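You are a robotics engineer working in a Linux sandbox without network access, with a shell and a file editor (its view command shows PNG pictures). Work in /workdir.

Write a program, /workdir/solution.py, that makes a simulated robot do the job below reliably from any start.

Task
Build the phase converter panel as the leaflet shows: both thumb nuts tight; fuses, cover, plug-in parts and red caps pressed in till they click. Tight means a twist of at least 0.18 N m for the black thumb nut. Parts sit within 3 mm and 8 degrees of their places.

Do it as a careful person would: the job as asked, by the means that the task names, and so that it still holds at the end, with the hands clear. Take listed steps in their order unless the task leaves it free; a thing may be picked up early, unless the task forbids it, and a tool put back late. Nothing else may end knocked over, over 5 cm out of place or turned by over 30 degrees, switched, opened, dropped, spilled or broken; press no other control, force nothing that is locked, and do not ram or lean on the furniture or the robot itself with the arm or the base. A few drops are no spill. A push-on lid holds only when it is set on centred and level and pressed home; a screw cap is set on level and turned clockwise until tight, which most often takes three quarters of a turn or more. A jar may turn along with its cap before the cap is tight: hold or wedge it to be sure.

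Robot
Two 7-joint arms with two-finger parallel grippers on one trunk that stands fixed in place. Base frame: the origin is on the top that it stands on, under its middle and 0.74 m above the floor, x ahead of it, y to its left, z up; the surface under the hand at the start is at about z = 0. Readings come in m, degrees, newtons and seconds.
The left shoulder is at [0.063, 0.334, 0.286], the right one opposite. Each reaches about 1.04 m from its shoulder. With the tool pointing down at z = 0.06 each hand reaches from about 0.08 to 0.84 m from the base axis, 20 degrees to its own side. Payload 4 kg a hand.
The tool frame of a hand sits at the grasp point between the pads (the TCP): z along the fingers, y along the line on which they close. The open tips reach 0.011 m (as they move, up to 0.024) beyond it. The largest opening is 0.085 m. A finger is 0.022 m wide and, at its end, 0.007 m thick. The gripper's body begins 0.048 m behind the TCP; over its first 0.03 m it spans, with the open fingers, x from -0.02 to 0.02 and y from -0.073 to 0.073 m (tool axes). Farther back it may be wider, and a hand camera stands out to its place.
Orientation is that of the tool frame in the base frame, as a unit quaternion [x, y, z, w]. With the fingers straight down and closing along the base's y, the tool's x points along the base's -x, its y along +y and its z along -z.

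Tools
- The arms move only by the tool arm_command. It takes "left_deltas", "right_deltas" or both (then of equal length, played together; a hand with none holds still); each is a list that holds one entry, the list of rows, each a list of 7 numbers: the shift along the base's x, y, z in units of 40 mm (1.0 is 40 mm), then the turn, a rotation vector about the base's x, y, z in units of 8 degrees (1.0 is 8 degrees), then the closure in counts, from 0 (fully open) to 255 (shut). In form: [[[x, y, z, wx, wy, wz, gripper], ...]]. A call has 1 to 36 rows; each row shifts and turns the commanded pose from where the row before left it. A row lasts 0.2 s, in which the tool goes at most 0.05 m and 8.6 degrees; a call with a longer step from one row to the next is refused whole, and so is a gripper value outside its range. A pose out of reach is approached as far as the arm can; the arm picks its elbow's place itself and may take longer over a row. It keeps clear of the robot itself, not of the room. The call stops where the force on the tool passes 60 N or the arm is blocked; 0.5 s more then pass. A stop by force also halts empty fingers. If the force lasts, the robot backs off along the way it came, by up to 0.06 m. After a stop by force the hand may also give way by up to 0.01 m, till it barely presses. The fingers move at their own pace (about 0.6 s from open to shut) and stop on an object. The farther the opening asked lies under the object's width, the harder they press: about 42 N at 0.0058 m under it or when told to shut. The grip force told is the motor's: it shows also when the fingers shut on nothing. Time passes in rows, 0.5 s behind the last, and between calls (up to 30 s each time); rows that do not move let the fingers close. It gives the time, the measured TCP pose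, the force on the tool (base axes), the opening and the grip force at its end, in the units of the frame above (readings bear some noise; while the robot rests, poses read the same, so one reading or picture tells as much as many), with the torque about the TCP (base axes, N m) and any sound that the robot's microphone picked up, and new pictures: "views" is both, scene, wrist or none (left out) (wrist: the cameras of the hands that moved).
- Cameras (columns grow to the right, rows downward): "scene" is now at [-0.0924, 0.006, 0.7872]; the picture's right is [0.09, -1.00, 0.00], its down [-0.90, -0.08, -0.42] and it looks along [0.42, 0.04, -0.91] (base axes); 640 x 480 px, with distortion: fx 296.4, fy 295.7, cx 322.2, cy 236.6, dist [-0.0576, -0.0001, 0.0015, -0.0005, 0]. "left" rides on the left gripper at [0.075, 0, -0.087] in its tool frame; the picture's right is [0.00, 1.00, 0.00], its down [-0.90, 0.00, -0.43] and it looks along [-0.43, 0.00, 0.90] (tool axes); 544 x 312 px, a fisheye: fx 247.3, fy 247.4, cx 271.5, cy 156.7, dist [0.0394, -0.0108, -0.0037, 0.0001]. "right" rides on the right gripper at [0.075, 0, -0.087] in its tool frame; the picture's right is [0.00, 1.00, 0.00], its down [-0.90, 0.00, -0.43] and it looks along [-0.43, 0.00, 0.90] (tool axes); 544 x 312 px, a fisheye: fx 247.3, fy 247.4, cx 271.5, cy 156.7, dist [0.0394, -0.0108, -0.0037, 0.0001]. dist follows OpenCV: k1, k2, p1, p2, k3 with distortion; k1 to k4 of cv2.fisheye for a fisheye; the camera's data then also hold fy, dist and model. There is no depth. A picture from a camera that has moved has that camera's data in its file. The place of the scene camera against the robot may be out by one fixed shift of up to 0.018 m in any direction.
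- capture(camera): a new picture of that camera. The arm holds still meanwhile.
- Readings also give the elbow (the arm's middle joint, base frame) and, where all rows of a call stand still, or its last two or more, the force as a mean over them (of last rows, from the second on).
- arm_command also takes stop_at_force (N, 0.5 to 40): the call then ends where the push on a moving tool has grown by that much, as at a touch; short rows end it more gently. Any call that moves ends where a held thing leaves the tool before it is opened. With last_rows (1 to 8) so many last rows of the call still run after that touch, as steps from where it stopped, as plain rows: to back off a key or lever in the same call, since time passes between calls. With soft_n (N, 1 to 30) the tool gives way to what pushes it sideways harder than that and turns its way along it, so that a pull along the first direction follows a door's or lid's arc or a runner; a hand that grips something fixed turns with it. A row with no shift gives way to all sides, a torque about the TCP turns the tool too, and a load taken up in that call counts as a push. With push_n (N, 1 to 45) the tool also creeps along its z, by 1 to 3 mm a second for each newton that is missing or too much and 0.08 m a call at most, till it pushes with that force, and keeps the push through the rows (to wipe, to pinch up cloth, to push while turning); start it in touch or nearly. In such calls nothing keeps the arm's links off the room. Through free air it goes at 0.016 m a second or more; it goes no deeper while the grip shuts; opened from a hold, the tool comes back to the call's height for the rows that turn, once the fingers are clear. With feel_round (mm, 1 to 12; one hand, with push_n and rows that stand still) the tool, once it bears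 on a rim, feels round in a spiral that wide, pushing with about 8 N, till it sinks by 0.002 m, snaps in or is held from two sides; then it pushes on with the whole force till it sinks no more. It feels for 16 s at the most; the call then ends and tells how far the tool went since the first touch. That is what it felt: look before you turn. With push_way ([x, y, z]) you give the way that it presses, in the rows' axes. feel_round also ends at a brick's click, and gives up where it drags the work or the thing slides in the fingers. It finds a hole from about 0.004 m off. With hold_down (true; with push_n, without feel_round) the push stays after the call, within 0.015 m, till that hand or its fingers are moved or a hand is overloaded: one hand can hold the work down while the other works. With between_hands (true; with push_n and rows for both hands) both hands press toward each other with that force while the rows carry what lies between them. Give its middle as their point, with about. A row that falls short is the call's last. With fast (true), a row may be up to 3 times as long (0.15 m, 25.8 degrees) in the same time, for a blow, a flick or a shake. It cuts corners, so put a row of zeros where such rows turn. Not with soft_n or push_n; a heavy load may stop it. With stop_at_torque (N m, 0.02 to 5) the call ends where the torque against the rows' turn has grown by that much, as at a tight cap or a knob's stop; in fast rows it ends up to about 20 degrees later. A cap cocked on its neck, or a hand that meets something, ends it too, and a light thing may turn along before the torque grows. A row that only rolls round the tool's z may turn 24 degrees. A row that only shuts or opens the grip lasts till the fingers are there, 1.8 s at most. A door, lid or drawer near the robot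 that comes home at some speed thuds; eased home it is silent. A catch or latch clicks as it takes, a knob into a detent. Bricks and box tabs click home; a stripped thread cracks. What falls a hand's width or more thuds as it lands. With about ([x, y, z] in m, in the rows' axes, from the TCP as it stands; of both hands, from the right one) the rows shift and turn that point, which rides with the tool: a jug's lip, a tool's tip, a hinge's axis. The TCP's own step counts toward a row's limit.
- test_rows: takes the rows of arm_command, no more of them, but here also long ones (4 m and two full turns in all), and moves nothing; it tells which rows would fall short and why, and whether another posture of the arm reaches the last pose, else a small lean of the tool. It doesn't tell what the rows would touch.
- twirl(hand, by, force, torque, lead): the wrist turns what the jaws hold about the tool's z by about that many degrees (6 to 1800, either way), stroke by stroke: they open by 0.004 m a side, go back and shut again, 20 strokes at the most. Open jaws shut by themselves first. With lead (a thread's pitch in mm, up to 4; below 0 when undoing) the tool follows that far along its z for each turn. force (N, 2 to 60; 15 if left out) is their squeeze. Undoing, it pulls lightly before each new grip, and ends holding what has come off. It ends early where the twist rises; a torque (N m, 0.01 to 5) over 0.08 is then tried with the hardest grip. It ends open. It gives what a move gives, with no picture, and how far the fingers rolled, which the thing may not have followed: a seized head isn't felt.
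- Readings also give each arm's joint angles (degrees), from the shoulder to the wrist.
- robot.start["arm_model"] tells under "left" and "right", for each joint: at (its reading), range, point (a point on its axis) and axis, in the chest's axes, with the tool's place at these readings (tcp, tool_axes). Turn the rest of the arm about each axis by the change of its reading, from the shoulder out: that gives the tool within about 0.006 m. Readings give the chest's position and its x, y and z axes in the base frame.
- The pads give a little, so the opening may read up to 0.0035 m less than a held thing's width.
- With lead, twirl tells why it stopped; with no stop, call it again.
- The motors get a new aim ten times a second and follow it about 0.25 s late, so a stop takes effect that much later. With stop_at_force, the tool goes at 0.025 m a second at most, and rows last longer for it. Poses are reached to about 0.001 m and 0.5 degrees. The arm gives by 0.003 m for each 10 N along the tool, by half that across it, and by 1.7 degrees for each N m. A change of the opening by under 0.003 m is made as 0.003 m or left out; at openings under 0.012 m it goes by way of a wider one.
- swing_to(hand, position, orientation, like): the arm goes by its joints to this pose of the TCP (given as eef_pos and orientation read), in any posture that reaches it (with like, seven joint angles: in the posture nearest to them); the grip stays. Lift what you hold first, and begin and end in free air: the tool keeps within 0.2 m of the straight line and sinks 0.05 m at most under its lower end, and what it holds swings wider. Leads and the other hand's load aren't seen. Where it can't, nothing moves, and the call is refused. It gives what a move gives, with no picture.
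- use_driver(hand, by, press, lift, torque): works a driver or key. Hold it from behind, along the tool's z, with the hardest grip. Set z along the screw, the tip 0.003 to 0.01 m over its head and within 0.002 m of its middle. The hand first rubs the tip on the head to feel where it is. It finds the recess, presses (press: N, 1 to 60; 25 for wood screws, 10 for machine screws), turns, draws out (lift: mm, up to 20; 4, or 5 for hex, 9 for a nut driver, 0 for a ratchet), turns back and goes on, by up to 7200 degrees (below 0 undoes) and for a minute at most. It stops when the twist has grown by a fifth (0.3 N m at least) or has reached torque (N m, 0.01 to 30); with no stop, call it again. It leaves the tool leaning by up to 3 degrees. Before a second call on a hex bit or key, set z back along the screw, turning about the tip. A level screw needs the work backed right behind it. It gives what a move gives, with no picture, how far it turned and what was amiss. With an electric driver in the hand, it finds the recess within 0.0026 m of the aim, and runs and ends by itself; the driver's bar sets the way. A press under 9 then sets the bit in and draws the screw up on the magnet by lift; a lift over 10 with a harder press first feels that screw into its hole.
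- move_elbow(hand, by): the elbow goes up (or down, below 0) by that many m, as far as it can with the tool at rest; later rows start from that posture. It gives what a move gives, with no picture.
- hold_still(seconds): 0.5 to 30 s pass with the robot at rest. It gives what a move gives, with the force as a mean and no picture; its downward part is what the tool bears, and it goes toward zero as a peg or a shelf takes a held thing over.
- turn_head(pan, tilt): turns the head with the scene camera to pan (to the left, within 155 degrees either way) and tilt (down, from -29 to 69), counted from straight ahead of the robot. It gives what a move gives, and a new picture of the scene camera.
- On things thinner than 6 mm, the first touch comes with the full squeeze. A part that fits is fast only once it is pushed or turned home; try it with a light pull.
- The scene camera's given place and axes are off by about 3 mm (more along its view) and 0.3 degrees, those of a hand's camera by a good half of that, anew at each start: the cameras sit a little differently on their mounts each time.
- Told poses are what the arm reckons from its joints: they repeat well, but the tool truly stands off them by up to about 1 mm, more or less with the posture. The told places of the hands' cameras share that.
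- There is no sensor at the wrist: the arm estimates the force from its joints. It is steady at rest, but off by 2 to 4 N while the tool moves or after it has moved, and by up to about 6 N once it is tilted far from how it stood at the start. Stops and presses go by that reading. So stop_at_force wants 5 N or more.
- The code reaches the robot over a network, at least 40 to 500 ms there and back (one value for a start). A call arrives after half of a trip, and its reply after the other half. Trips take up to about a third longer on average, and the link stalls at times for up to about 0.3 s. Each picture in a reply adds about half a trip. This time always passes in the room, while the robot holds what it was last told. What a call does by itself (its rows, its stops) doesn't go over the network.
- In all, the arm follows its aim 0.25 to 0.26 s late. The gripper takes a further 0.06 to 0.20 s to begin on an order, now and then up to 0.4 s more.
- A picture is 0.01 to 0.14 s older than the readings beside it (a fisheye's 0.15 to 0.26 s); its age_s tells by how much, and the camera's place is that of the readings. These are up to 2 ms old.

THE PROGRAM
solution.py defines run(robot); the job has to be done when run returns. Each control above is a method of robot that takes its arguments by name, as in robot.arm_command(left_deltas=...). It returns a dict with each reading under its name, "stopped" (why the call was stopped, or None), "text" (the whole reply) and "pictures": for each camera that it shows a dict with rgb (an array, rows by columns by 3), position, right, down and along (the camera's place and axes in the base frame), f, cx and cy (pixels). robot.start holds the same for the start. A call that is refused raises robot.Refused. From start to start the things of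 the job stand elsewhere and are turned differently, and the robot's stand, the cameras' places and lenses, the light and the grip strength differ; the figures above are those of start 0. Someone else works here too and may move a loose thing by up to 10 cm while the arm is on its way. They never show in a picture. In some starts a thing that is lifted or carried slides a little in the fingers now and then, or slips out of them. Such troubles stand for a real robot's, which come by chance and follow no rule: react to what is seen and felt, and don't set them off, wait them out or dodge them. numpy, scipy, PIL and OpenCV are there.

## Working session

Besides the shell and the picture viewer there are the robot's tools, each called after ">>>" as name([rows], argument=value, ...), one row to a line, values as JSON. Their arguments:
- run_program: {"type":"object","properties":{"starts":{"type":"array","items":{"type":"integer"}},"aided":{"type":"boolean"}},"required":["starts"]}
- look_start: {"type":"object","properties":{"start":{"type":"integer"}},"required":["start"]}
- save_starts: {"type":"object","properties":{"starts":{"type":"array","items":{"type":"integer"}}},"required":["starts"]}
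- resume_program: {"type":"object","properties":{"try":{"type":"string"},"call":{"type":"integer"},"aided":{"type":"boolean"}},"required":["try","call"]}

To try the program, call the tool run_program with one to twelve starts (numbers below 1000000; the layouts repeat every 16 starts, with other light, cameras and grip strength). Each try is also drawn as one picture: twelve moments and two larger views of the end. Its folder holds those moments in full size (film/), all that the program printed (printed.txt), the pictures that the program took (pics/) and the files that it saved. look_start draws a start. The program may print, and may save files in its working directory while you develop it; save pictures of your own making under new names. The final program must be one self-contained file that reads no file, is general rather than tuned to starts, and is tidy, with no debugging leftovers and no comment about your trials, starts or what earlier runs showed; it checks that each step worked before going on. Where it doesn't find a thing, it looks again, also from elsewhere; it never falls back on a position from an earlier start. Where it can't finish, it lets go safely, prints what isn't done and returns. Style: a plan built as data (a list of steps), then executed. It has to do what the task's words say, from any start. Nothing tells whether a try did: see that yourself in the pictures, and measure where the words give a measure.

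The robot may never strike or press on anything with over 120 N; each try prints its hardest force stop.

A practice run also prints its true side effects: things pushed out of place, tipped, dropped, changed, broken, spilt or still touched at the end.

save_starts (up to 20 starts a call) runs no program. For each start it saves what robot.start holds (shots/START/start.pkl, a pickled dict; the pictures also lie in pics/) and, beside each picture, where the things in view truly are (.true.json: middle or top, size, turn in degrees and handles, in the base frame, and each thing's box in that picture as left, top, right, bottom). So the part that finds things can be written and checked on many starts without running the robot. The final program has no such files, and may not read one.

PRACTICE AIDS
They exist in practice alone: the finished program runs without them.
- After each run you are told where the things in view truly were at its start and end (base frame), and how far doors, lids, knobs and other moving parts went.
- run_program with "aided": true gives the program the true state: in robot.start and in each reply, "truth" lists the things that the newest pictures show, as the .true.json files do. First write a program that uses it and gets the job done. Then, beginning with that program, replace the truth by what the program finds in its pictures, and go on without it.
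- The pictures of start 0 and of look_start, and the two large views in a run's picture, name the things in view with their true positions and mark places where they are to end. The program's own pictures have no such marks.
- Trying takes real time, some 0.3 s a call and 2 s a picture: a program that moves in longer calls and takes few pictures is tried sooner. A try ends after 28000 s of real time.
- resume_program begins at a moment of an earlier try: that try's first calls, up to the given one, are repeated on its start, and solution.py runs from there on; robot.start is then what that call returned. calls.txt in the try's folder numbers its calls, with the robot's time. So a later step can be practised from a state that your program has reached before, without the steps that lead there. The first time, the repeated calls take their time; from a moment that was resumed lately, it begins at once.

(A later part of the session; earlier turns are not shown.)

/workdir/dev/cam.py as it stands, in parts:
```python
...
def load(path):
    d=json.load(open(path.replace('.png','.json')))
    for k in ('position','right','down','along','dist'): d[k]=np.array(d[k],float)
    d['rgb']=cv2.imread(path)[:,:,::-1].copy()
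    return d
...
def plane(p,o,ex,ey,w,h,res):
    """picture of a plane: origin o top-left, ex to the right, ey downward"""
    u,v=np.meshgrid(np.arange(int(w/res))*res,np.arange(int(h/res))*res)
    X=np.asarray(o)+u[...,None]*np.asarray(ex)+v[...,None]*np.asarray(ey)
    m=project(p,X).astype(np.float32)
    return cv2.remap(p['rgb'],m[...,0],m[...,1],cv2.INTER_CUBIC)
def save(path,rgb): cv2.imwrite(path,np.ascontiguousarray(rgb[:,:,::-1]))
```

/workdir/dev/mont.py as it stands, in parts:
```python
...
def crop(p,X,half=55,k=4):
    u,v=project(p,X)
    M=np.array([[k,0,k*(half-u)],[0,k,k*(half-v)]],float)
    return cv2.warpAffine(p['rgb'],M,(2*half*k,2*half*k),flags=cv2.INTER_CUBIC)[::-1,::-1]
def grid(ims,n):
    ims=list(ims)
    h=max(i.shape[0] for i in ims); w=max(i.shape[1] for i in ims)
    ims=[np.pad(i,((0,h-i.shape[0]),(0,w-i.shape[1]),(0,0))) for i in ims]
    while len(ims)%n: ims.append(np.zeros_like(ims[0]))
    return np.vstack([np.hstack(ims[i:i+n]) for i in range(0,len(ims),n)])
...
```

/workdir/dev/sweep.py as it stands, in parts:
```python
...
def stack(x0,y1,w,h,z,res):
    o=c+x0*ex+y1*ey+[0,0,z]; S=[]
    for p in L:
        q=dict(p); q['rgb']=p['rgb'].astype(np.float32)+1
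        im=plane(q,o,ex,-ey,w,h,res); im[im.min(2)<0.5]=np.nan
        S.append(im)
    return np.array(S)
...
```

View /workdir/pics/a.png

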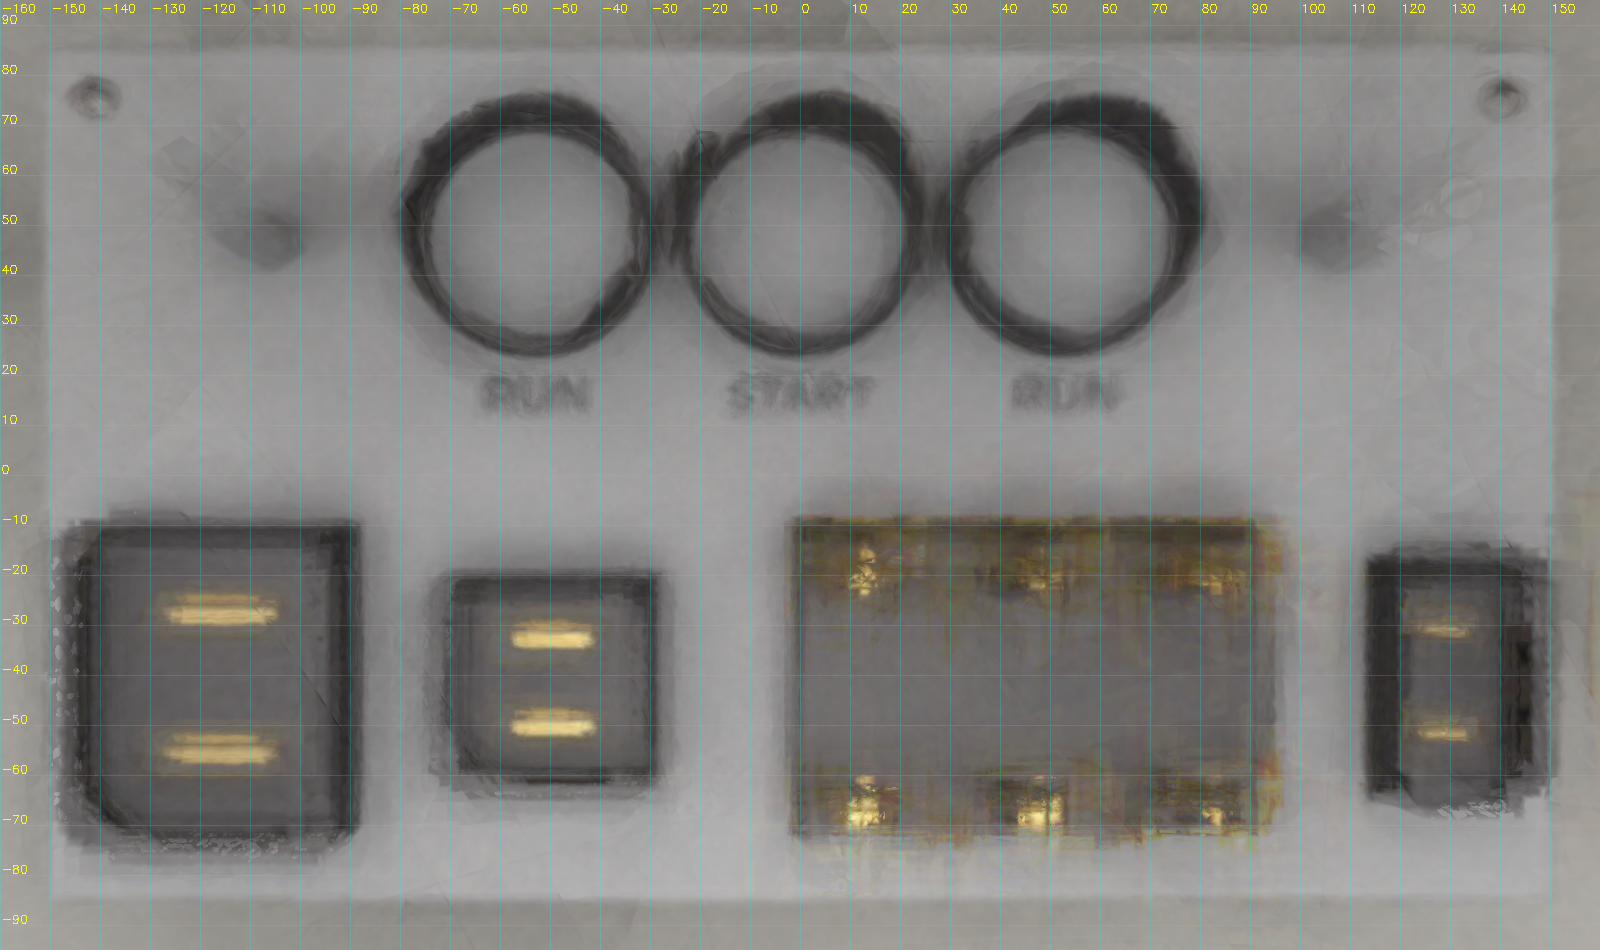

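```bash
cd /workdir; mkdir -p src; cat > src/a_base.py <<'E'
"""Builds the phase converter panel as its leaflet shows.

The parts are found by their colours and measured by fitting solid models to the edges in the
hand cameras' pictures.  The job is the list PLAN at the end of this file: each step takes one
part, sets it in its place on the chassis, makes it fast and checks the result.

Lengths are in metres and angles in degrees.  A pose is a 4 x 4 matrix in the base frame.
"""

from dataclasses import dataclass, field

import cv2
import numpy as np
from scipy.spatial.transform import Rotation

MM = 0.001
UP = np.array([0.0, 0.0, 1.0])


class Setback(Exception):
    """A step did not go as meant; it may be tried again after a new look."""


# ---------------------------------------------------------------------------------------------
# Poses
# ---------------------------------------------------------------------------------------------

def shift(x=0.0, y=0.0, z=0.0):
    pose = np.eye(4)
    pose[:3, 3] = x, y, z
    return pose


def turn(x=0.0, y=0.0, z=0.0):
    """The turn by a rotation vector."""
    pose = np.eye(4)
    pose[:3, :3] = Rotation.from_rotvec([x, y, z], degrees=True).as_matrix()
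    return pose


def inverse(pose):
    back = np.eye(4)
    back[:3, :3] = pose[:3, :3].T
    back[:3, 3] = -pose[:3, :3].T @ pose[:3, 3]
    return back


def carry(pose, points):
    return np.asarray(points, float) @ pose[:3, :3].T + pose[:3, 3]


def spot(pose):
    return pose[:3, 3]


def turn_between(first, second):
    """The rotation vector, in base axes, that takes the first pose's axes to the second's."""
    return Rotation.from_matrix(second[:3, :3] @ first[:3, :3].T).as_rotvec(degrees=True)


def length(vectors):
    return np.linalg.norm(vectors, axis=-1)


def unit(vectors):
    return vectors / np.maximum(length(vectors), 1e-12)[..., None]


def angle_between(first, second):
    return np.degrees(np.arccos(np.clip(unit(first) @ unit(second), -1, 1)))


def bearing(vector):
    return np.degrees(np.arctan2(vector[1], vector[0]))


def wrapped(angle):
    return (angle + 180) % 360 - 180


def hand_down(heading, lean=0.0):
    """A tool that points down and whose camera looks toward the heading; a lean tips it ahead."""
    return turn(z=heading) @ turn(y=180 - lean)


def twisted(pose, twist, frame):
    """The pose moved by a small shift (m) and turn (radians), given in the axes of a frame."""
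    step = shift(*twist[:3]) @ turn(*np.degrees(twist[3:]))
    return frame @ step @ inverse(frame) @ pose
E
cat > src/b_camera.py <<'E'


# ---------------------------------------------------------------------------------------------
# Cameras
# ---------------------------------------------------------------------------------------------

class Picture:
    """A picture with its camera.  `hands` holds the bodies of the robot that hide some of it."""

    def __init__(self, data, hands=()):
        self.rgb = np.asarray(data["rgb"])[..., :3].astype(np.float32)
        self.smooth = cv2.GaussianBlur(self.rgb, (0, 0), 0.6)
        self.size = np.array(self.rgb.shape[1::-1])
        self.focal = np.array([data["f"], data.get("fy", data["f"])])
        self.centre = np.array([data["cx"], data["cy"]])
        self.dist = np.asarray(data.get("dist", np.zeros(5)), float)
        self.fisheye = data.get("model") == "fisheye"
        self.hands = list(hands)
        self.told = shift(*data["position"])
        axes = np.array([data["right"], data["down"], data["along"]], float).T
        self.told[:3, :3] = Rotation.from_matrix(axes).as_matrix()
        self.pose = self.told
        self.brightness = float(np.percentile(self.rgb[::4, ::4].mean(axis=2), 70))

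    def _stretch(self, angle):
        return 1 + np.polyval([*self.dist[3::-1], 0], angle ** 2)

    def _warp(self, flat):
        k1, k2, p1, p2, k3 = self.dist
        a, b = flat[..., 0], flat[..., 1]
        r2 = np.minimum(a * a + b * b, 3.0)
        skew = np.stack([2 * p1 * a * b + p2 * (r2 + 2 * a * a),
                         2 * p2 * a * b + p1 * (r2 + 2 * b * b)], axis=-1)
        return flat * (1 + r2 * (k1 + r2 * (k2 + r2 * k3)))[..., None] + skew

    def project(self, points):
        seen = carry(inverse(self.pose), points)
        if self.fisheye:
            angle = np.minimum(np.arctan2(length(seen[..., :2]), seen[..., 2]), 1.6)
            flat = unit(seen[..., :2]) * (angle * self._stretch(angle))[..., None]
        else:
            flat = self._warp(seen[..., :2] / np.maximum(seen[..., 2:], 1e-3))
        return flat * self.focal + self.centre

    def rays(self, pixels):
        warped = (np.asarray(pixels, float) - self.centre) / self.focal
        if self.fisheye:
            angle = radius = length(warped)
            for _ in range(5):
                angle = radius / self._stretch(angle)
            sideways, ahead = unit(warped) * np.sin(angle)[..., None], np.cos(angle)
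        else:
            sideways, ahead = warped, np.ones(warped.shape[:-1])
            for _ in range(12):
                sideways = sideways + warped - self._warp(sideways)
        return unit(np.concatenate([sideways, ahead[..., None]], axis=-1)) @ self.pose[:3, :3].T

    def on_level(self, pixels, height):
        """Where the pixels' rays meet a level plane."""
        rays = self.rays(pixels)
        reach = (height - self.pose[2, 3]) / np.minimum(rays[..., 2], -1e-3)
        return spot(self.pose) + rays * reach[..., None]

    def shows(self, pixels, margin=2):
        inside = np.all((pixels >= margin) & (pixels <= self.size - 1 - margin), axis=-1)
        if self.fisheye:
            inside &= length(pixels - self.centre) < self.size[0] / 2 - 4 - margin
        return inside

    def scale_at(self, point):
        """Metres to a pixel."""
        return length(point - spot(self.pose)) / self.focal[0]


def sample(image, pixels):
    """The image's values at any array of pixel positions."""
    flat = np.asarray(pixels, np.float32).reshape(-1, 2)
    padded = np.concatenate([flat, np.zeros((256 - len(flat) % 256, 2), np.float32)])
    values = cv2.remap(image, padded.reshape(-1, 256, 2), None, cv2.INTER_LINEAR)
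    values = values.reshape(len(padded), *image.shape[2:])[:len(flat)]
    return values.reshape(*np.shape(pixels)[:-1], *image.shape[2:])
E
cat > src/c_solids.py <<'E'


# ---------------------------------------------------------------------------------------------
# Solids.  A body is a list of prisms along its z axis; their measures are written in mm.
# ---------------------------------------------------------------------------------------------

COLOURS = {
    "bench": (128, 130, 126), "plate": (140, 144, 156), "black": (48, 48, 50),
    "gold": (200, 150, 55), "red": (195, 50, 45), "green": (55, 150, 65), "blue": (40, 85, 165),
    "cream": (215, 202, 180), "yellow": (200, 155, 30), "brown": (160, 95, 75),
    "amber": (125, 62, 18), "orange": (225, 115, 45), "steel": (150, 150, 152),
    "unknown": (np.nan, np.nan, np.nan),
}


class Circle:
    def __init__(self, radius, x=0.0, y=0.0):
        self.radius, self.centre = radius * MM, np.array([x, y]) * MM

    def span(self, origin, rays):
        """Where flat rays enter and leave the outline, and its outward normals there."""
        start = origin - self.centre
        square = np.maximum(np.sum(rays * rays, axis=1), 1e-12)
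        middle = -(rays @ start) / square
        half2 = middle ** 2 - (start @ start - self.radius ** 2) / square
        half = np.where(half2 > 0, np.sqrt(np.abs(half2)), -1e3)
        enter, leave = middle - half, middle + half
        return enter, leave, unit(start + rays * enter[:, None]), unit(start + rays * leave[:, None])

    def rim(self, step):
        """Points along the outline and its direction there."""
        angles = np.linspace(0, 2 * np.pi, max(12, int(2 * np.pi * self.radius / step)), False)
        out = np.column_stack([np.cos(angles), np.sin(angles)])
        return self.centre + self.radius * out, out[:, ::-1] * [-1, 1]

    def corners(self, eye):
        """The points at which upright edges show from the eye."""
        toward = eye - self.centre
        if length(toward) <= self.radius:
            return np.zeros((0, 2))
        angles = np.arctan2(*toward[::-1]) + np.arccos(self.radius / length(toward)) * np.array([1, -1])
        return self.centre + self.radius * np.column_stack([np.cos(angles), np.sin(angles)])


class Rect:
    """A rectangle; `cut` takes off its corner toward -x and -y."""

    def __init__(self, width, depth, x=0.0, y=0.0, cut=0.0):
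        a, b = width / 2, depth / 2
        first = [(-a, cut - b), (cut - a, -b)] if cut else [(-a, -b)]
        self.centre = np.array([x, y]) * MM
        self.points = np.array(first + [(a, -b), (a, b), (-a, b)]) * MM + self.centre
        self.sides = np.roll(self.points, -1, axis=0) - self.points
        self.normals = unit(self.sides[:, ::-1] * [1, -1])

    def span(self, origin, rays):
        rate = rays @ self.normals.T
        rate[np.abs(rate) < 1e-12] = 1e-12
        reach = np.sum((self.points - origin) * self.normals, axis=1) / rate
        enters, leaves = np.where(rate < 0, reach, -1e3), np.where(rate > 0, reach, 1e3)
        return (enters.max(axis=1), leaves.min(axis=1),
                self.normals[enters.argmax(axis=1)], self.normals[leaves.argmin(axis=1)])

    def rim(self, step):
        counts = np.maximum(1, np.round(length(self.sides) / step)).astype(int)
        side = np.repeat(np.arange(len(counts)), counts)
        share = np.concatenate([(np.arange(n) + 0.5) / n for n in counts])
        return self.points[side] + self.sides[side] * share[:, None], unit(self.sides)[side]

    def corners(self, _eye):
        return self.points


class Prism:
    def __init__(self, outline, low, high, colour, holes=()):
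        self.outline, self.holes, self.colour = outline, holes, colour
        self.low, self.high = low * MM, high * MM
        self.middle = np.append(outline.centre, (self.low + self.high) / 2)
        widest = length(outline.rim(0.002)[0] - outline.centre).max() + 0.002
        self.reach = np.hypot(widest, (self.high - self.low) / 2)

    def hit(self, origin, rays):
        """How far each ray goes to meet the prism (inf if it misses), and the normal there."""
        climb = np.where(np.abs(rays[:, 2]) < 1e-9, 1e-9, rays[:, 2])
        ends = (np.array([[self.low], [self.high]]) - origin[2]) / climb
        enter, leave, side, _ = self.outline.span(origin[:2], rays[:, :2])
        on_end = ends.min(axis=0) > enter
        enter, leave = np.maximum(enter, ends.min(axis=0)), np.minimum(leave, ends.max(axis=0))
        for hole in self.holes:
            first, last, _, wall = hole.span(origin[:2], rays[:, :2])
            through = (first <= enter) & (enter < last)
            enter, on_end = np.where(through, last, enter), on_end & ~through
            side = np.where(through[:, None], -wall, side)
        normals = np.column_stack([side * ~on_end[:, None], -np.sign(climb) * on_end])
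        return np.where((enter < leave) & (enter > 0), enter, np.inf), normals

    def edges(self, eye, step):
        """Points on the prism's edges as the eye sees them, and the edges' directions."""
        points, ways = [], []
        count = max(1, round((self.high - self.low) / step))
        heights = self.low + (np.arange(count) + 0.5) / count * (self.high - self.low)
        for outline in (self.outline, *self.holes):
            rim, along = outline.rim(step)
            for height in (self.low, self.high) if self.high - self.low > MM / 2 else (self.high,):
                points.append(np.column_stack([rim, np.full(len(rim), height)]))
                ways.append(np.column_stack([along, np.zeros(len(rim))]))
            for corner in outline.corners(eye[:2]) if count > 1 else ():
                points.append(np.column_stack([np.tile(corner, (count, 1)), heights]))
                ways.append(np.tile(UP, (count, 1)))
        return np.concatenate(points), np.concatenate(ways)

    def surface(self, step):
        """Points all over the prism's outside."""
        rim = self.outline.rim(step)[0]
        heights = np.linspace(self.low, self.high, 2 + int((self.high - self.low) / step))
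        points = [np.column_stack([rim, np.full(len(rim), height)]) for height in heights]
        spokes = rim - self.outline.centre
        for share in np.arange(0, 1, step / length(spokes).min()) if not self.holes else ():
            ring = self.outline.centre + share * spokes[::int(1 / max(share, 0.1))]
            points += [np.column_stack([ring, np.full(len(ring), height)])
                       for height in (self.low, self.high)]
        return np.concatenate(points)


def cast(scene, origin, rays):
    """What rays meet in a scene of (body, pose) pairs.

    Gives each ray's depth, the colour to expect there and the number of the body (-1: none).
    """
    depth = np.full(len(rays), np.inf)
    colour = np.tile(np.array(COLOURS["bench"], float), (len(rays), 1))
    owner = np.full(len(rays), -1)
    for number, (body, pose) in enumerate(scene):
        eye, ways = carry(inverse(pose), origin), rays @ pose[:3, :3]
        for prism in body:
            toward = prism.middle - eye
            near = np.flatnonzero(toward @ toward - (ways @ toward) ** 2 < prism.reach ** 2)
            if not len(near):
                continue
            reach, normals = prism.hit(eye, ways[near])
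            closer = reach < depth[near]
            near = near[closer]
            shade = 0.6 + 0.4 * np.clip(normals[closer] @ pose[2, :3], 0, 1)
            depth[near], owner[near] = reach[closer], number
            colour[near] = shade[:, None] * COLOURS[prism.colour]
    return depth, colour, owner
E
cat > src/e_fit.py <<'E'


# ---------------------------------------------------------------------------------------------
# Fitting a body's edges to pictures
# ---------------------------------------------------------------------------------------------

class Edges:
    """The edges of a body that should show in a picture, with the change of colour across each."""

    def __init__(self, picture, body, pose, others=()):
        eye = spot(picture.pose)
        step = max(3 * picture.scale_at(spot(pose)), 1.5 * MM)
        found = [prism.edges(carry(inverse(pose), eye), step) for prism in body]
        shiny = np.repeat([prism.colour == "steel" for prism in body], [len(p) for p, _ in found])
        self.picture = picture
        self.points, self.ways = (np.concatenate(column) for column in zip(*found))
        pixels, across = self.lay(pose)
        keep = np.flatnonzero(picture.shows(pixels, 4))
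        pixels, across = pixels[keep], across[keep]
        sight = carry(pose, self.points[keep]) - eye
        rays = [unit(sight), picture.rays(pixels + 1.3 * across), picture.rays(pixels - 1.3 * across)]
        depth, colour, _ = cast([(body, pose), *others, *picture.hands], eye, np.concatenate(rays))
        _, ahead, behind = np.split(colour, 3)
        contrast = np.nan_to_num(ahead - behind)
        seen = (depth[:len(keep)] > length(sight) - 0.8 * MM) & (length(contrast) > 25)
        keep = keep[seen]
        self.points, self.ways, self.shiny = self.points[keep], self.ways[keep], shiny[keep]
        self.contrast = contrast[seen]

    def lay(self, pose):
        """Each edge point's pixel, and the direction across the edge there."""
        pixels = self.picture.project(carry(pose, self.points))
        along = self.picture.project(carry(pose, self.points + 0.1 * MM * self.ways)) - pixels
        return pixels, unit(along)[:, ::-1] * [1, -1]

    def search(self, pose, reach):
        """Looks across each edge for its change of colour, up to `reach` pixels away."""
        pixels, across = self.lay(pose)
        offsets = np.arange(-reach - 1, reach + 1.01, 0.5)
        line = pixels[:, None] + offsets[:, None] * across[:, None]
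        along = (across[:, ::-1] * [1, -1])[:, None]
        profile = sum(sample(self.picture.smooth, line + k * along) for k in (-1, 0, 1)) / 3
        slope = (profile[:, 2:] - profile[:, :-2]) * 128 / self.picture.brightness
        answer = np.einsum("nkc,nc->nk", slope, unit(self.contrast))
        answer[self.shiny] = length(slope[self.shiny])
        before, peak, after = answer[:, :-2], answer[:, 1:-1], answer[:, 2:]
        nearness = 1 - 0.5 * (offsets[2:-2] / reach) ** 2
        merit = np.where((peak >= before) & (peak > after), peak * nearness, 0)
        best = np.arange(len(pixels)), merit.argmax(axis=1)
        bend = np.minimum(before[best] - 2 * peak[best] + after[best], -1e-6)
        offset = offsets[2:-2][best[1]] + np.clip((before[best] - after[best]) / (4 * bend), -0.5, 0.5)
        self.across, self.aim = across, pixels + offset[:, None] * across
        self.weight = np.clip((merit[best] - 4) / 14, 0, 1) * np.where(self.shiny, 0.4, 1)

    def misses(self, pose):
        """How many pixels each edge lies off, and how that changes as the point shifts."""
        points = carry(pose, self.points)
        pixels = self.picture.project(points)
        moved = self.picture.project(points[:, None] + 1e-5 * np.eye(3)) - pixels[:, None]
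        rate = np.einsum("nkc,nc->nk", moved, self.across) / 1e-5
        return np.sum((self.aim - pixels) * self.across, axis=1), rate, points


def twist_rates(rate, points, frame):
    """How the misses change with a twist of the points in the axes of a frame."""
    axes = frame[:3, :3]
    return np.hstack([rate @ axes, np.cross(points - spot(frame), rate) @ axes])


def trust(miss, limit):
    return np.clip(1 - (miss / limit) ** 2, 0, 1) ** 2


def stiffness(play):
    """The weights that hold a twist within its play (three times mm, three times degrees)."""
    return 1 / (np.maximum(play, 1e-3) * np.repeat([MM, np.pi / 180], 3)) ** 2


@dataclass
class Fit:
    pose: np.ndarray
    score: float  # the share of the expected edges that were found in their places
    count: int


def fit_pose(pictures, body, pose, play, frame=None, others=(), reaches=(6, 3, 2)):
    """Moves a body within its play (in the axes of a frame) till its edges lie on the pictures'."""
    frame = shift(*spot(pose)) if frame is None else frame
    hold, twist, now, views = stiffness(play), np.zeros(6), pose, []
    for stage, reach in enumerate(reaches):
        if stage == 0 or reaches[stage - 1] > 3:
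            views = [Edges(picture, body, now, others) for picture in pictures]
            views = [view for view in views if len(view.points) > 3]
        if not views:
            return Fit(now, 0.0, 0)
        for view in views:
            view.search(now, reach)
        for limit in np.array([2.0, 1.2, 0.8]) * reach:
            normal, pull = np.diag(hold), -hold * twist
            for view in views:
                miss, rate, points = view.misses(now)
                rates = twist_rates(rate, points, frame)
                weighted = rates.T * view.weight * trust(miss, limit)
                normal, pull = normal + weighted @ rates, pull + weighted @ miss
            twist = twist + np.linalg.solve(normal, pull)
            now = twisted(pose, twist, frame)
    due = np.concatenate([np.minimum(length(view.contrast), 90) * np.where(view.shiny, 0.2, 1)
                          for view in views])
    met = np.concatenate([(view.weight > 0.1) * trust(view.misses(now)[0], 2.0) for view in views])
    return Fit(now, float(due @ met / due.sum()), len(due))
E
cd dev; python3 -c "
from mont import *
L=[load(f) for f in sorted(glob.glob('../runs/007_start13/pics/*left.png'))[1:18]]
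c=np.array([0.315,0.2,0]); W=lambda x,y,z: c+np.array([y,-x,z])/1000
ims=[crop(L[i],W(46,-40,42),75,4) for i in (8,9,10,11)]+[crop(L[i],W(x,48,90),50,6) for i,x in ((13,106),(14,-106))]
save('../pics/a.png',grid(ims,3))
"
```

```text
(no output)
```

View /workdir/pics/a.png

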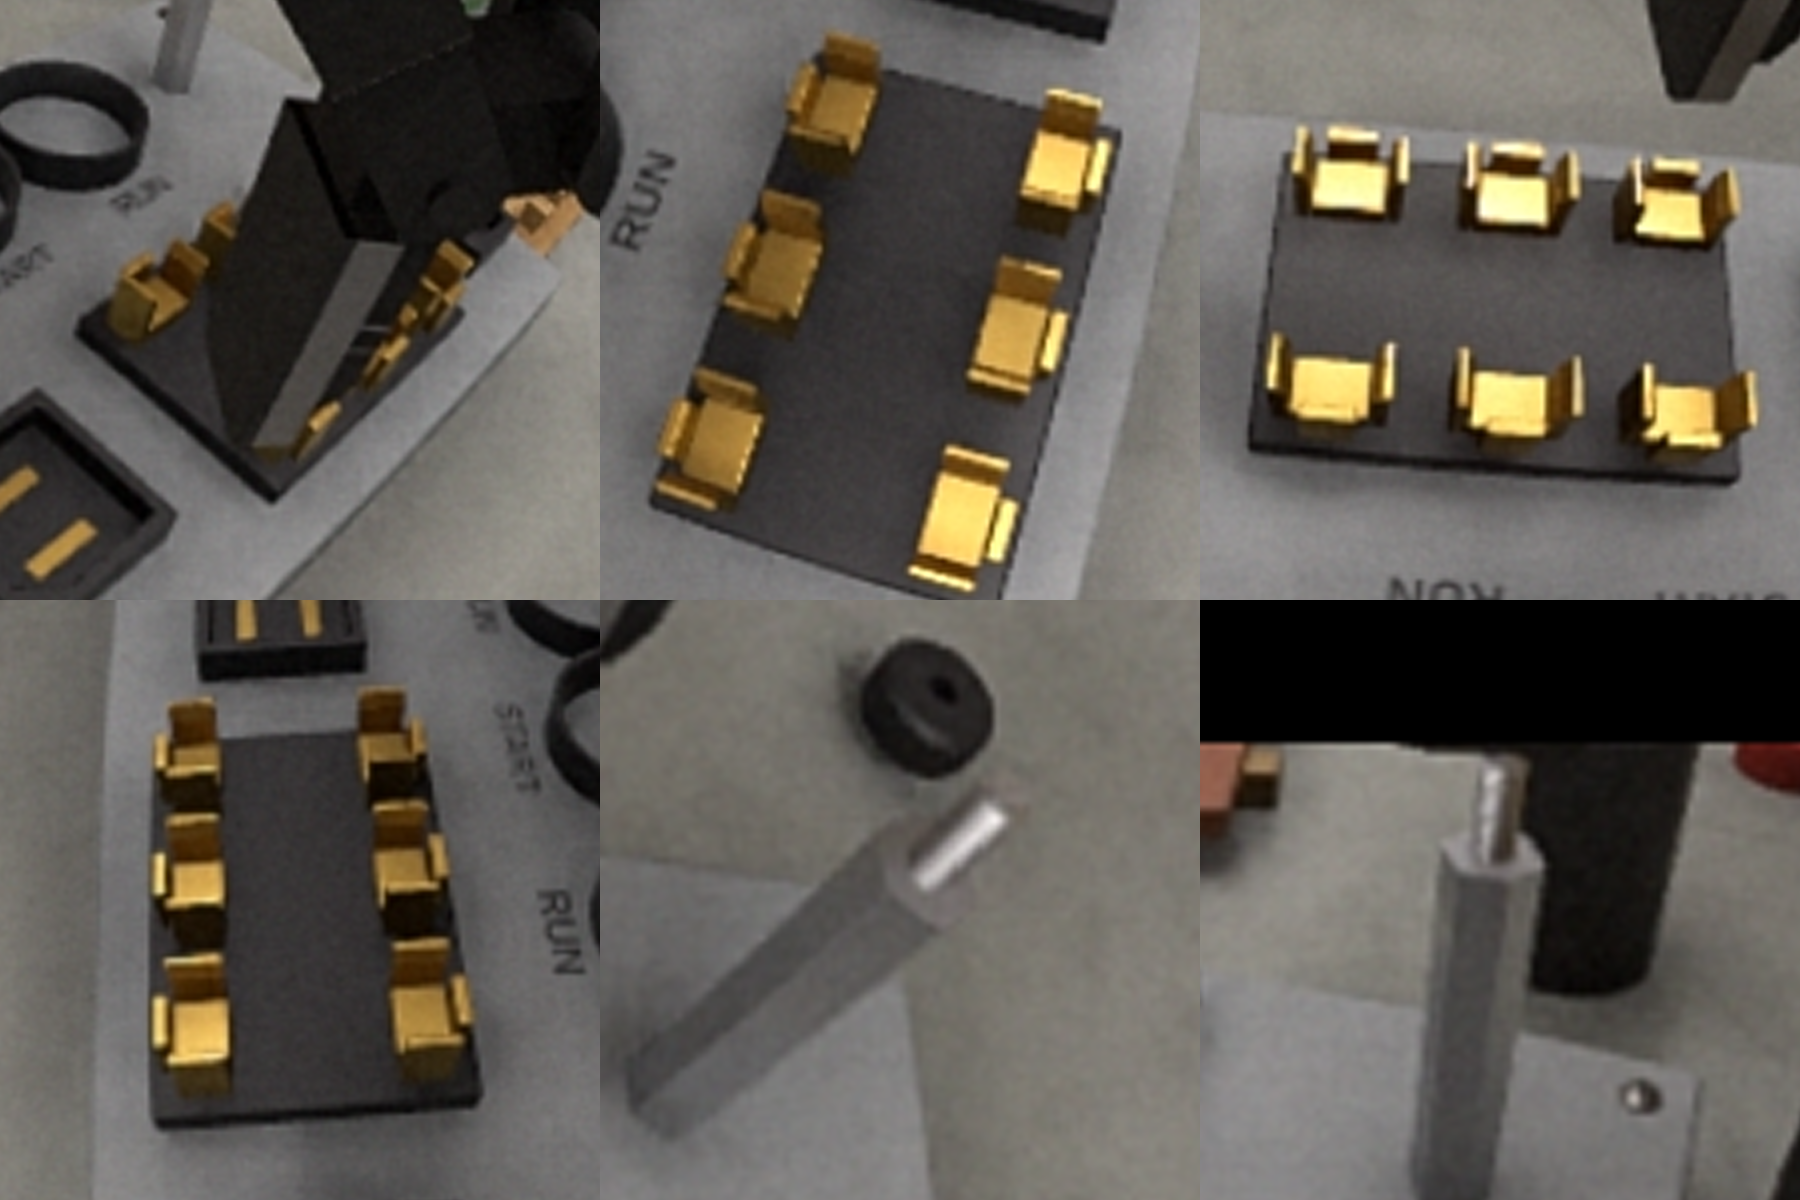

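```bash
cd /workdir/dev; cat > lib.py <<'E'
import glob, os, sys, json, pickle
_src=''.join(open(f).read() for f in sorted(glob.glob('/workdir/src/*.py')))
open('/workdir/dev/whole.py','w').write(_src)
from whole import *
import cam, mont
from mont import grid, save
NOM=np.eye(4); NOM[:3,:3]=Rotation.from_matrix(np.array([[0,1,0],[-0.902,0,-0.4317],[-0.4317,0,0.902]]).T).as_matrix(); NOM[:3,3]=[0.0745,0,-0.0875]
def pic(f,w=0.085):
    p=Picture(cam.load(f)); p.name=f
    if p.fisheye:
        p.tool=p.told@inverse(NOM); p.hands=[(hand_shadow(w),p.tool)]
    return p
def draw(p,body,pose,others=(),half=None,k=3,centre=None,reach=2,flip=True):
    e=Edges(p,body,pose,others)
    if half is None: M=np.array([[k,0,(k-1)/2],[0,k,(k-1)/2]],float); size=tuple(int(v*k) for v in p.size)
    else:
        u,v=p.project(spot(pose) if centre is None else centre); M=np.array([[k,0,k*(half-u)],[0,k,k*(half-v)]],float); size=(int(2*half*k),)*2
    im=cv2.warpAffine(p.rgb,M,size,flags=cv2.INTER_CUBIC).clip(0,255); im=(255*(im/255)**0.75).astype(np.uint8)
    if len(e.points):
        e.search(pose,reach); px=e.lay(pose)[0]; m=e.misses(pose)[0]
        for q,w,r in zip(px,e.weight,m):
            c=(0,255,0) if w>0.1 and abs(r)<0.7 else (255,255,0) if w>0.1 and abs(r)<1.5 else (255,0,255)
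            cv2.circle(im,tuple(np.round((M@[*q,1])*8).astype(int)),9,c,-1,cv2.LINE_AA,3)
    return np.ascontiguousarray(im[::-1,::-1]) if p.fisheye and flip else im
E
cat > ba.py <<'E'
from lib import *
from scipy.spatial import cKDTree
def adjust(pics,build,P,pose,free,mount=None,play=(5,5,.01,.01,.01,2),mplay=(3,3,3,.3,.3,.3),vplay=(.4,.4,.4,.05,.05,.05),reaches=(5,4,3,2,2,2),others=()):
    """fit dims P[free], the pose, the mount and small per-view errors"""
    P=dict(P); mount=np.eye(4) if mount is None else mount; nv=len(pics); nf=len(free)
    x=np.zeros(nf+12+6*nv); P0=dict(P); pose0=pose; m0=mount; frame=shift(*spot(pose))
    H0=np.concatenate([np.full(nf,1/3.**2),stiffness(np.array(play)),stiffness(np.array(mplay)),np.tile(stiffness(np.array(vplay)),nv)])
    I=np.eye(4)
    def apply():
        nonlocal pose,mount
        for i,k in enumerate(free): P[k]=P0[k]+x[i]
        pose=twisted(pose0,x[nf:nf+6],frame); mount=m0@twisted(I,x[nf+6:nf+12],I)
        for j,p in enumerate(pics): p.pose=p.told@mount@twisted(I,x[nf+12+6*j:nf+18+6*j],I)
    apply()
    for reach in reaches:
        body=build(P); V=[]
        for j,p in enumerate(pics):
            e=Edges(p,body,pose,others)
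            if len(e.points)<4: continue
            e.search(pose,reach); eye=carry(inverse(pose),spot(p.pose)); step=max(3*p.scale_at(spot(pose)),1.5*MM)
            allp=lambda b: np.concatenate([s.edges(eye,step)[0] for s in b])
            A=allp(body); idx=cKDTree(A).query(e.points)[1]; D=[]
            for k in free:
                for eps in (1e-4,-1e-4):
                    B=allp(build({**P,k:P[k]+eps}))
                    if len(B)==len(A): break
                D.append((B[idx]-A[idx])/eps if len(B)==len(A) else 0*A[idx])
            V.append((j,e,np.array(D).reshape(nf,len(idx),3),e.points.copy()))
        xf=x[:nf].copy()
        for it in range(3):
            H=np.diag(H0); g=-H0*x; rs=[]
            for j,e,D,pts in V:
                e.points=pts+np.einsum('k,knc->nc',x[:nf]-xf,D)
                miss,rate,points=e.misses(pose); J=np.zeros((len(miss),len(x)))
                J[:,:nf]=np.einsum('knc,nc->nk',D@pose[:3,:3].T,rate)
                J[:,nf:nf+6]=twist_rates(rate,points,frame); J[:,nf+6:nf+12]=J[:,nf+12+6*j:nf+18+6*j]=-twist_rates(rate,points,e.picture.pose)
                w=e.weight*trust(miss,reach*(1.5,1,.7)[it]); H+=(J.T*w)@J; g+=(J.T*w)@miss; rs.append(miss[w>0.3])
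            x+=np.linalg.solve(H,g); apply()
    sd=np.sqrt(np.diag(np.linalg.inv(H))); rs=np.concatenate(rs)
    print('n',len(rs),'rms',rs.std().round(3),'pose',(spot(pose)*1000).round(1),bearing(pose[:3,0]).round(2),'mount',(spot(mount)*1000).round(2),turn_between(I,mount).round(3))
    print({k:round(float(P[k]),2) for k in free}); print('sd',sd[:nf].round(2))
    v=x[nf+12:].reshape(-1,6); print('view sd',(v[:,:3].std(0)*1000).round(2),np.degrees(v[:,3:].std(0)).round(3))
    return P,pose,mount
E
cat > ../src/d_models.py <<'E'


def tip_reach(width):
    """How far the fingers' tips lie beyond the TCP at an opening."""
    return np.sqrt(0.0575 ** 2 - (width / 2 - 0.0055) ** 2) - 0.033


def hand_shadow(width):
    """The fingers as they hide things from the hand's own camera, drawn a little large."""
    half, tip = width / 2 / MM, tip_reach(width) / MM
    body = [Prism(Rect(42, 90), -110, -46, "unknown")]
    for side in (-1, 1):
        body += [Prism(Rect(25, 10, 0, side * (half + 3.8)), tip - 42, tip + 1.5, "unknown"),
                 Prism(Rect(19, 8, 0, side * (half + 11)), tip - 42, tip - 3, "unknown"),
                 Prism(Rect(34, 36, 0, side * (half + 16)), tip - 62, tip - 37, "unknown"),
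                 Prism(Rect(42, 70, 0, side * 42), -110, tip - 54, "unknown")]
    return body
E
cat > chas.py <<'E'
from ba import *
def build(P):
    g=lambda k:P[k]
    b=[Prism(Rect(300,170),0,g('top'),'plate')]
    for i in (-1,0,1): b.append(Prism(Circle(g('ro'),g('rx')+i*g('rp'),g('ry')),g('top'),g('rt'),'black',[Circle(g('ri'),g('rx')+i*g('rp'),g('ry'))]))
    for n,w,d in (('c',44,54),('r',34,34),('g',20,40)):
        x,y=g(n+'x'),g(n+'y')
        b.append(Prism(Rect(w+g('wall'),d+g('wall'),x,y),g('top'),g(n+'t'),'black',[Rect(w+g('gap'),d+g('gap'),x,y,cut=6)]))
        b.append(Prism(Rect(w+2,d+2,x,y),g('top'),g('floor'),'black'))
        for s in (-1,1): b.append(Prism(Rect(g(n+'sw'),g('sd'),x,y+s*g(n+'sy')),g('floor'),g('floor')+0.2,'gold'))
    b.append(Prism(Rect(g('fw'),g('fd'),g('fx'),g('fy')),g('top'),g('ft'),'black'))
    for i in (-1,0,1):
        for s in (-1,1):
            x=g('fx')+i*g('fp'); y=g('fy')+s*g('ky')
            b.append(Prism(Rect(g('kw'),g('kd'),x,y),g('ft'),g('kt'),'gold'))
            for t in (-1,1): b.append(Prism(Rect(g('jw'),g('kd'),x+t*g('jx'),y),g('kt'),g('jt'),'gold'))
            b.append(Prism(Rect(g('ew'),g('ed'),x,g('fy')+s*g('ey')),g('ft'),g('et'),'gold'))
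    for s in (-1,1):
        b.append(Prism(Circle(g('pr'),s*g('px'),g('py')),g('top'),g('pt'),'steel'))
        b.append(Prism(Circle(g('sr'),s*g('px'),g('py')),g('pt'),112,'steel'))
    return b
P=dict(top=30,ro=24.2,ri=21.2,rx=0,rp=54,ry=48,rt=42,cx=-116,cy=-40,ct=41,rx_=0,wall=9.5,gap=1.6,floor=33,csw=22,csy=13.5,rsw=17,rsy=8.5,gsw=10,gsy=10,sd=4,
  gx=128,gy=-40,gt=41,fw=94,fd=64,fx=46,fy=-40,ft=34,fp=34,ky=20,kw=14,kd=11,kt=43,jw=2,jx=9,jt=54,ew=10,ed=3,ey=28,et=50,pr=6.3,px=106,py=48,pt=98,sr=3)
src=open(__file__).read()
E
python3 - <<'E'
s=open('chas.py').read()
s=s.replace("('r',34,34)","('b',34,34)").replace("rx_=0","bx=-50,by=-40,bt=41").replace("rsw=17,rsy=8.5","bsw=17,bsy=8.5").replace("src=open(__file__).read()\n","")
s+='''
if __name__=='__main__':
    pics=[pic(f) for f in sorted(glob.glob('../runs/007_start13/pics/*left.png'))[1:18]]
    pose=shift(0.315,0.2,0)@turn(z=-90)
    P,pose,mount=adjust(pics,build,P,pose,[],reaches=(6,4,3))
    P,pose,mount=adjust(pics,build,P,pose,list(P),mount,reaches=(4,3,2,2,2))
    pickle.dump((P,pose,mount),open('chas.pkl','wb'))
    save('../pics/a.png',grid([draw(pics[i],build(P),pose,k=1.7) for i in (13,10,5,14)],2))
'''
open('chas.py','w').write(s)
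E
time python3 chas.py
```

```text
n 18117 rms 0.652 pose [314.4 200.1  -0. ] -89.93 mount [ 0.05 -1.78 -2.63] [-0.353 -0.007  0.002]
{}
sd []
view sd [1.09 1.05 0.66] [0.075 0.067 0.064]
n 20843 rms 0.353 pose [315.2 200.2   0. ] -90.01 mount [ 0.05 -1.71  0.51] [-0.264 -0.015  0.039]
{'top': 29.35, 'ro': 23.75, 'ri': 21.24, 'rx': 0.06, 'rp': 52.39, 'ry': 46.56, 'rt': 42.21, 'cx': -113.01, 'cy': -40.17, 'ct': 40.73, 'bx': -48.4, 'by': -40.21, 'bt': 40.76, 'wall': 8.05, 'gap': 1.35, 'floor': 32.71, 'csw': 22.57, 'csy': 13.63, 'bsw': 17.58, 'bsy': 8.58, 'gsw': 10.43, 'gsy': 10.08, 'sd': 4.43, 'gx': 126.27, 'gy': -40.19, 'gt': 40.51, 'fw': 93.07, 'fd': 62.92, 'fx': 44.43, 'fy': -40.26, 'ft': 37.04, 'fp': 32.28, 'ky': 20.92, 'kw': 13.64, 'kd': 10.08, 'kt': 42.35, 'jw': 1.57, 'jx': 9.78, 'jt': 53.69, 'ew': 9.72, 'ed': 2.87, 'ey': 27.82, 'et': 49.83, 'pr': 6.61, 'px': 104.83, 'py': 46.61, 'pt': 96.93, 'sr': 2.79}
sd [0.2  0.02 0.03 0.04 0.03 0.03 0.21 0.06 0.04 0.21 0.05 0.04 0.22 0.04
 0.07 0.21 0.25 0.05 0.2  0.05 0.25 0.07 0.06 0.06 0.05 0.22 0.08 0.07
 0.05 0.03 0.22 0.03 0.03 0.08 0.05 0.22 0.05 0.02 0.21 0.1  0.08 0.04
 0.23 0.04 0.07 0.06 0.27 0.07]
view sd [0.42 0.36 0.26] [0.026 0.025 0.03 ]
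real	0m35.448s
user	0m35.435s
sys	0m0.365s
```

View /workdir/pics/a.png

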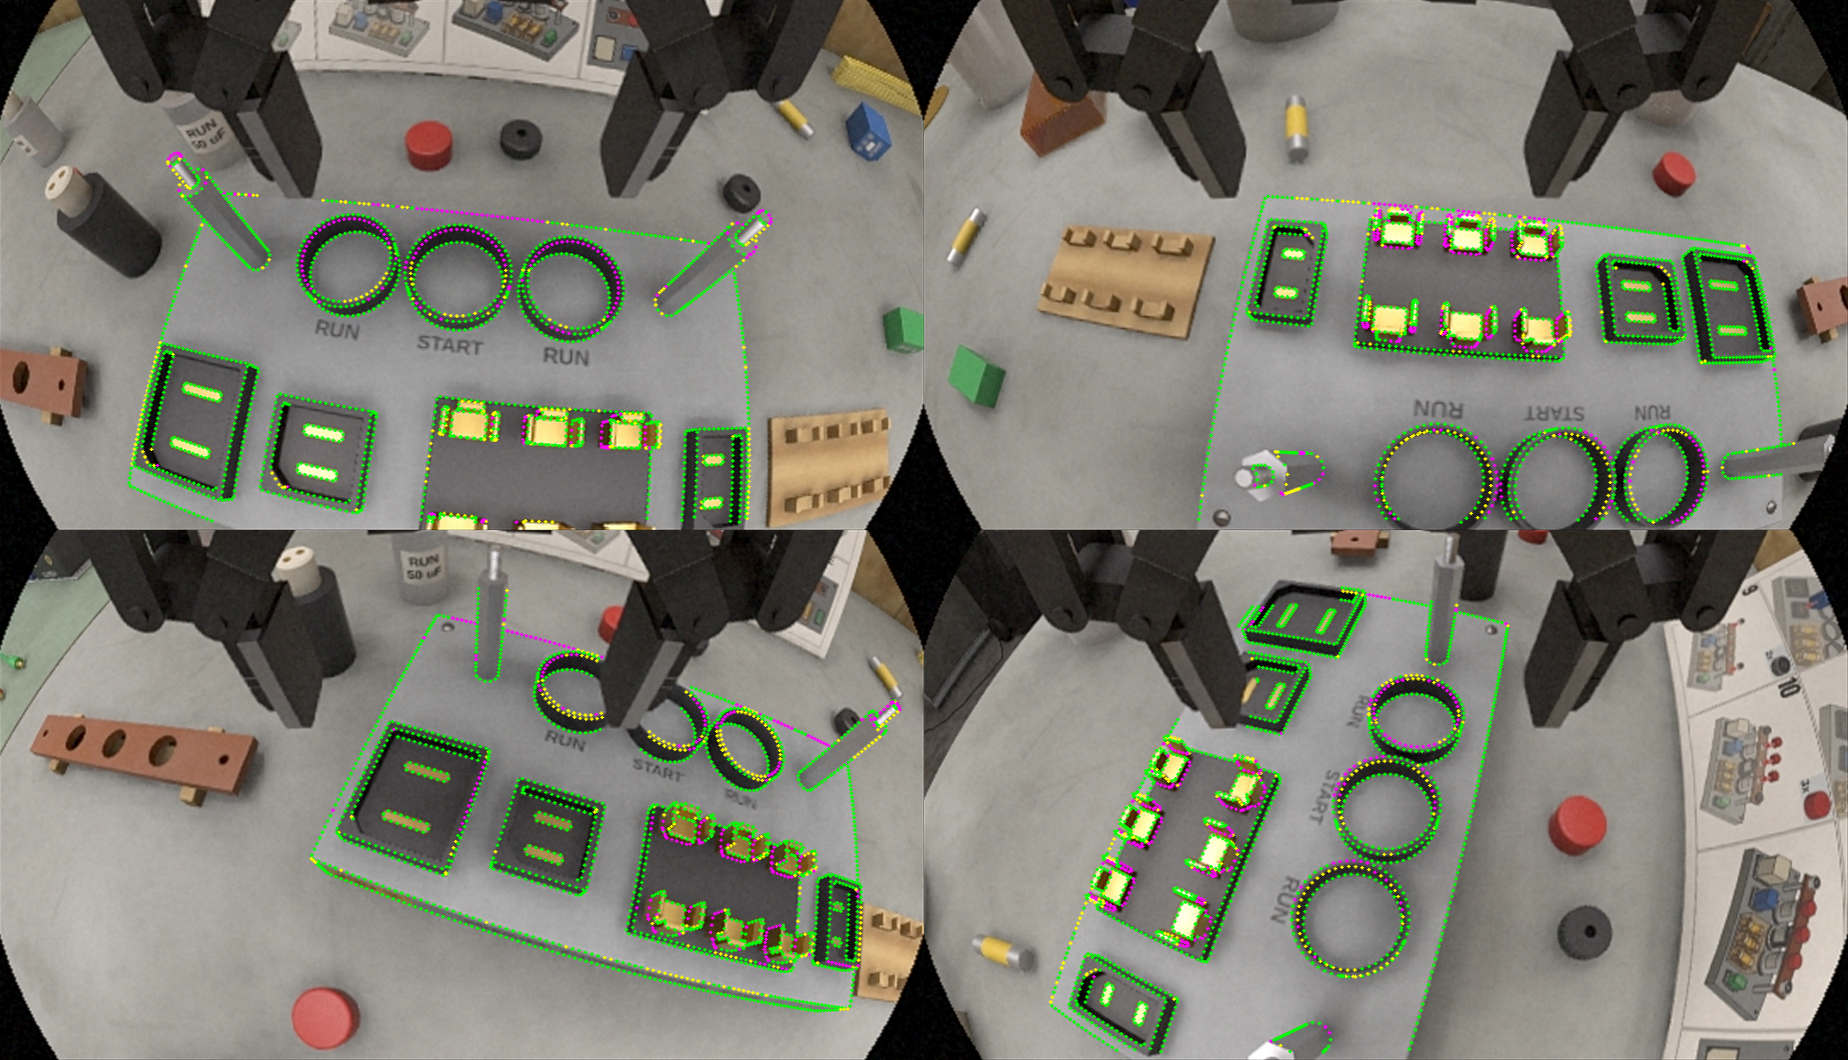

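```bash
cd /workdir/dev; cat > t1.py <<'E'
from chas import *
import chas
P,pose,mount=pickle.load(open('chas.pkl','rb'))
P.update(pw=300,pd=170,st=112)
def b2(P):
    b=build(P); b[0]=Prism(Rect(P['pw'],P['pd']),0,P['top'],'plate')
    b[-1].high=b[-3].high=P['st']/1000
    return b
g=float(sys.argv[1])
pics=[pic(f) for f in sorted(glob.glob('../runs/007_start13/pics/*left.png'))[1:18]]
for p in pics: p.smooth=(cv2.GaussianBlur((p.rgb/p.brightness)**g,(0,0),0.6)*p.brightness/g*1.3**(g-1)).astype(np.float32)
for i in range(2): P,pose,mount=adjust(pics,b2,P,pose,list(P),mount,reaches=(2,2))
pickle.dump((P,pose,mount),open(f'chas{g}.pkl','wb'))
E
(OMP_NUM_THREADS=1 OPENBLAS_NUM_THREADS=1 python3 t1.py 1 > o1 & OMP_NUM_THREADS=1 OPENBLAS_NUM_THREADS=1 python3 t1.py 2.2 > o2; wait); for o in o1 o2; do grep -E "^n |^\{|^view" $o | tail -3; done
```

```text
n 20627 rms 0.337 pose [315.2 200.2   0. ] -90.0 mount [ 0.04 -2.11  2.54] [-0.278 -0.01   0.038]
{'top': 28.85, 'ro': 23.62, 'ri': 20.99, 'rx': 0.04, 'rp': 52.04, 'ry': 46.25, 'rt': 41.27, 'cx': -112.25, 'cy': -39.85, 'ct': 40.05, 'bx': -48.08, 'by': -39.89, 'bt': 40.12, 'wall': 7.73, 'gap': 1.06, 'floor': 32.21, 'csw': 22.41, 'csy': 13.52, 'bsw': 17.44, 'bsy': 8.51, 'gsw': 10.35, 'gsy': 10.01, 'sd': 4.4, 'gx': 125.32, 'gy': -39.91, 'gt': 39.89, 'fw': 92.44, 'fd': 62.43, 'fx': 44.08, 'fy': -39.96, 'ft': 36.43, 'fp': 32.05, 'ky': 20.76, 'kw': 13.51, 'kd': 10.0, 'kt': 41.74, 'jw': 1.57, 'jx': 9.71, 'jt': 52.94, 'ew': 9.63, 'ed': 2.85, 'ey': 27.6, 'et': 49.17, 'pr': 6.57, 'px': 104.09, 'py': 46.27, 'pt': 95.92, 'sr': 2.84, 'pw': 298.29, 'pd': 168.4, 'st': 110.52}
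view sd [0.24 0.21 0.26] [0.019 0.022 0.031]Traceback (most recent call last):
  File "/workdir/dev/t1.py", line 1, in <module>
    from chas import *
  File "/workdir/dev/chas.py", line 1, in <module>
    from ba import *
  File "/workdir/dev/ba.py", line 1, in <module>
    from lib import *
  File "/workdir/dev/lib.py", line 7, in <module>
    NOM=np.eye(4); NOM[:3,:3]=Rotation.from_matrix(np.array([[0,1,0],[-0.902,0,-0.4317],[-0.4317,0,0.902]]).T).as_matrix(); NOM[:3,3]=[0.0745,0,-0.0875]
        ^^
NameError: name 'np' is not defined
```

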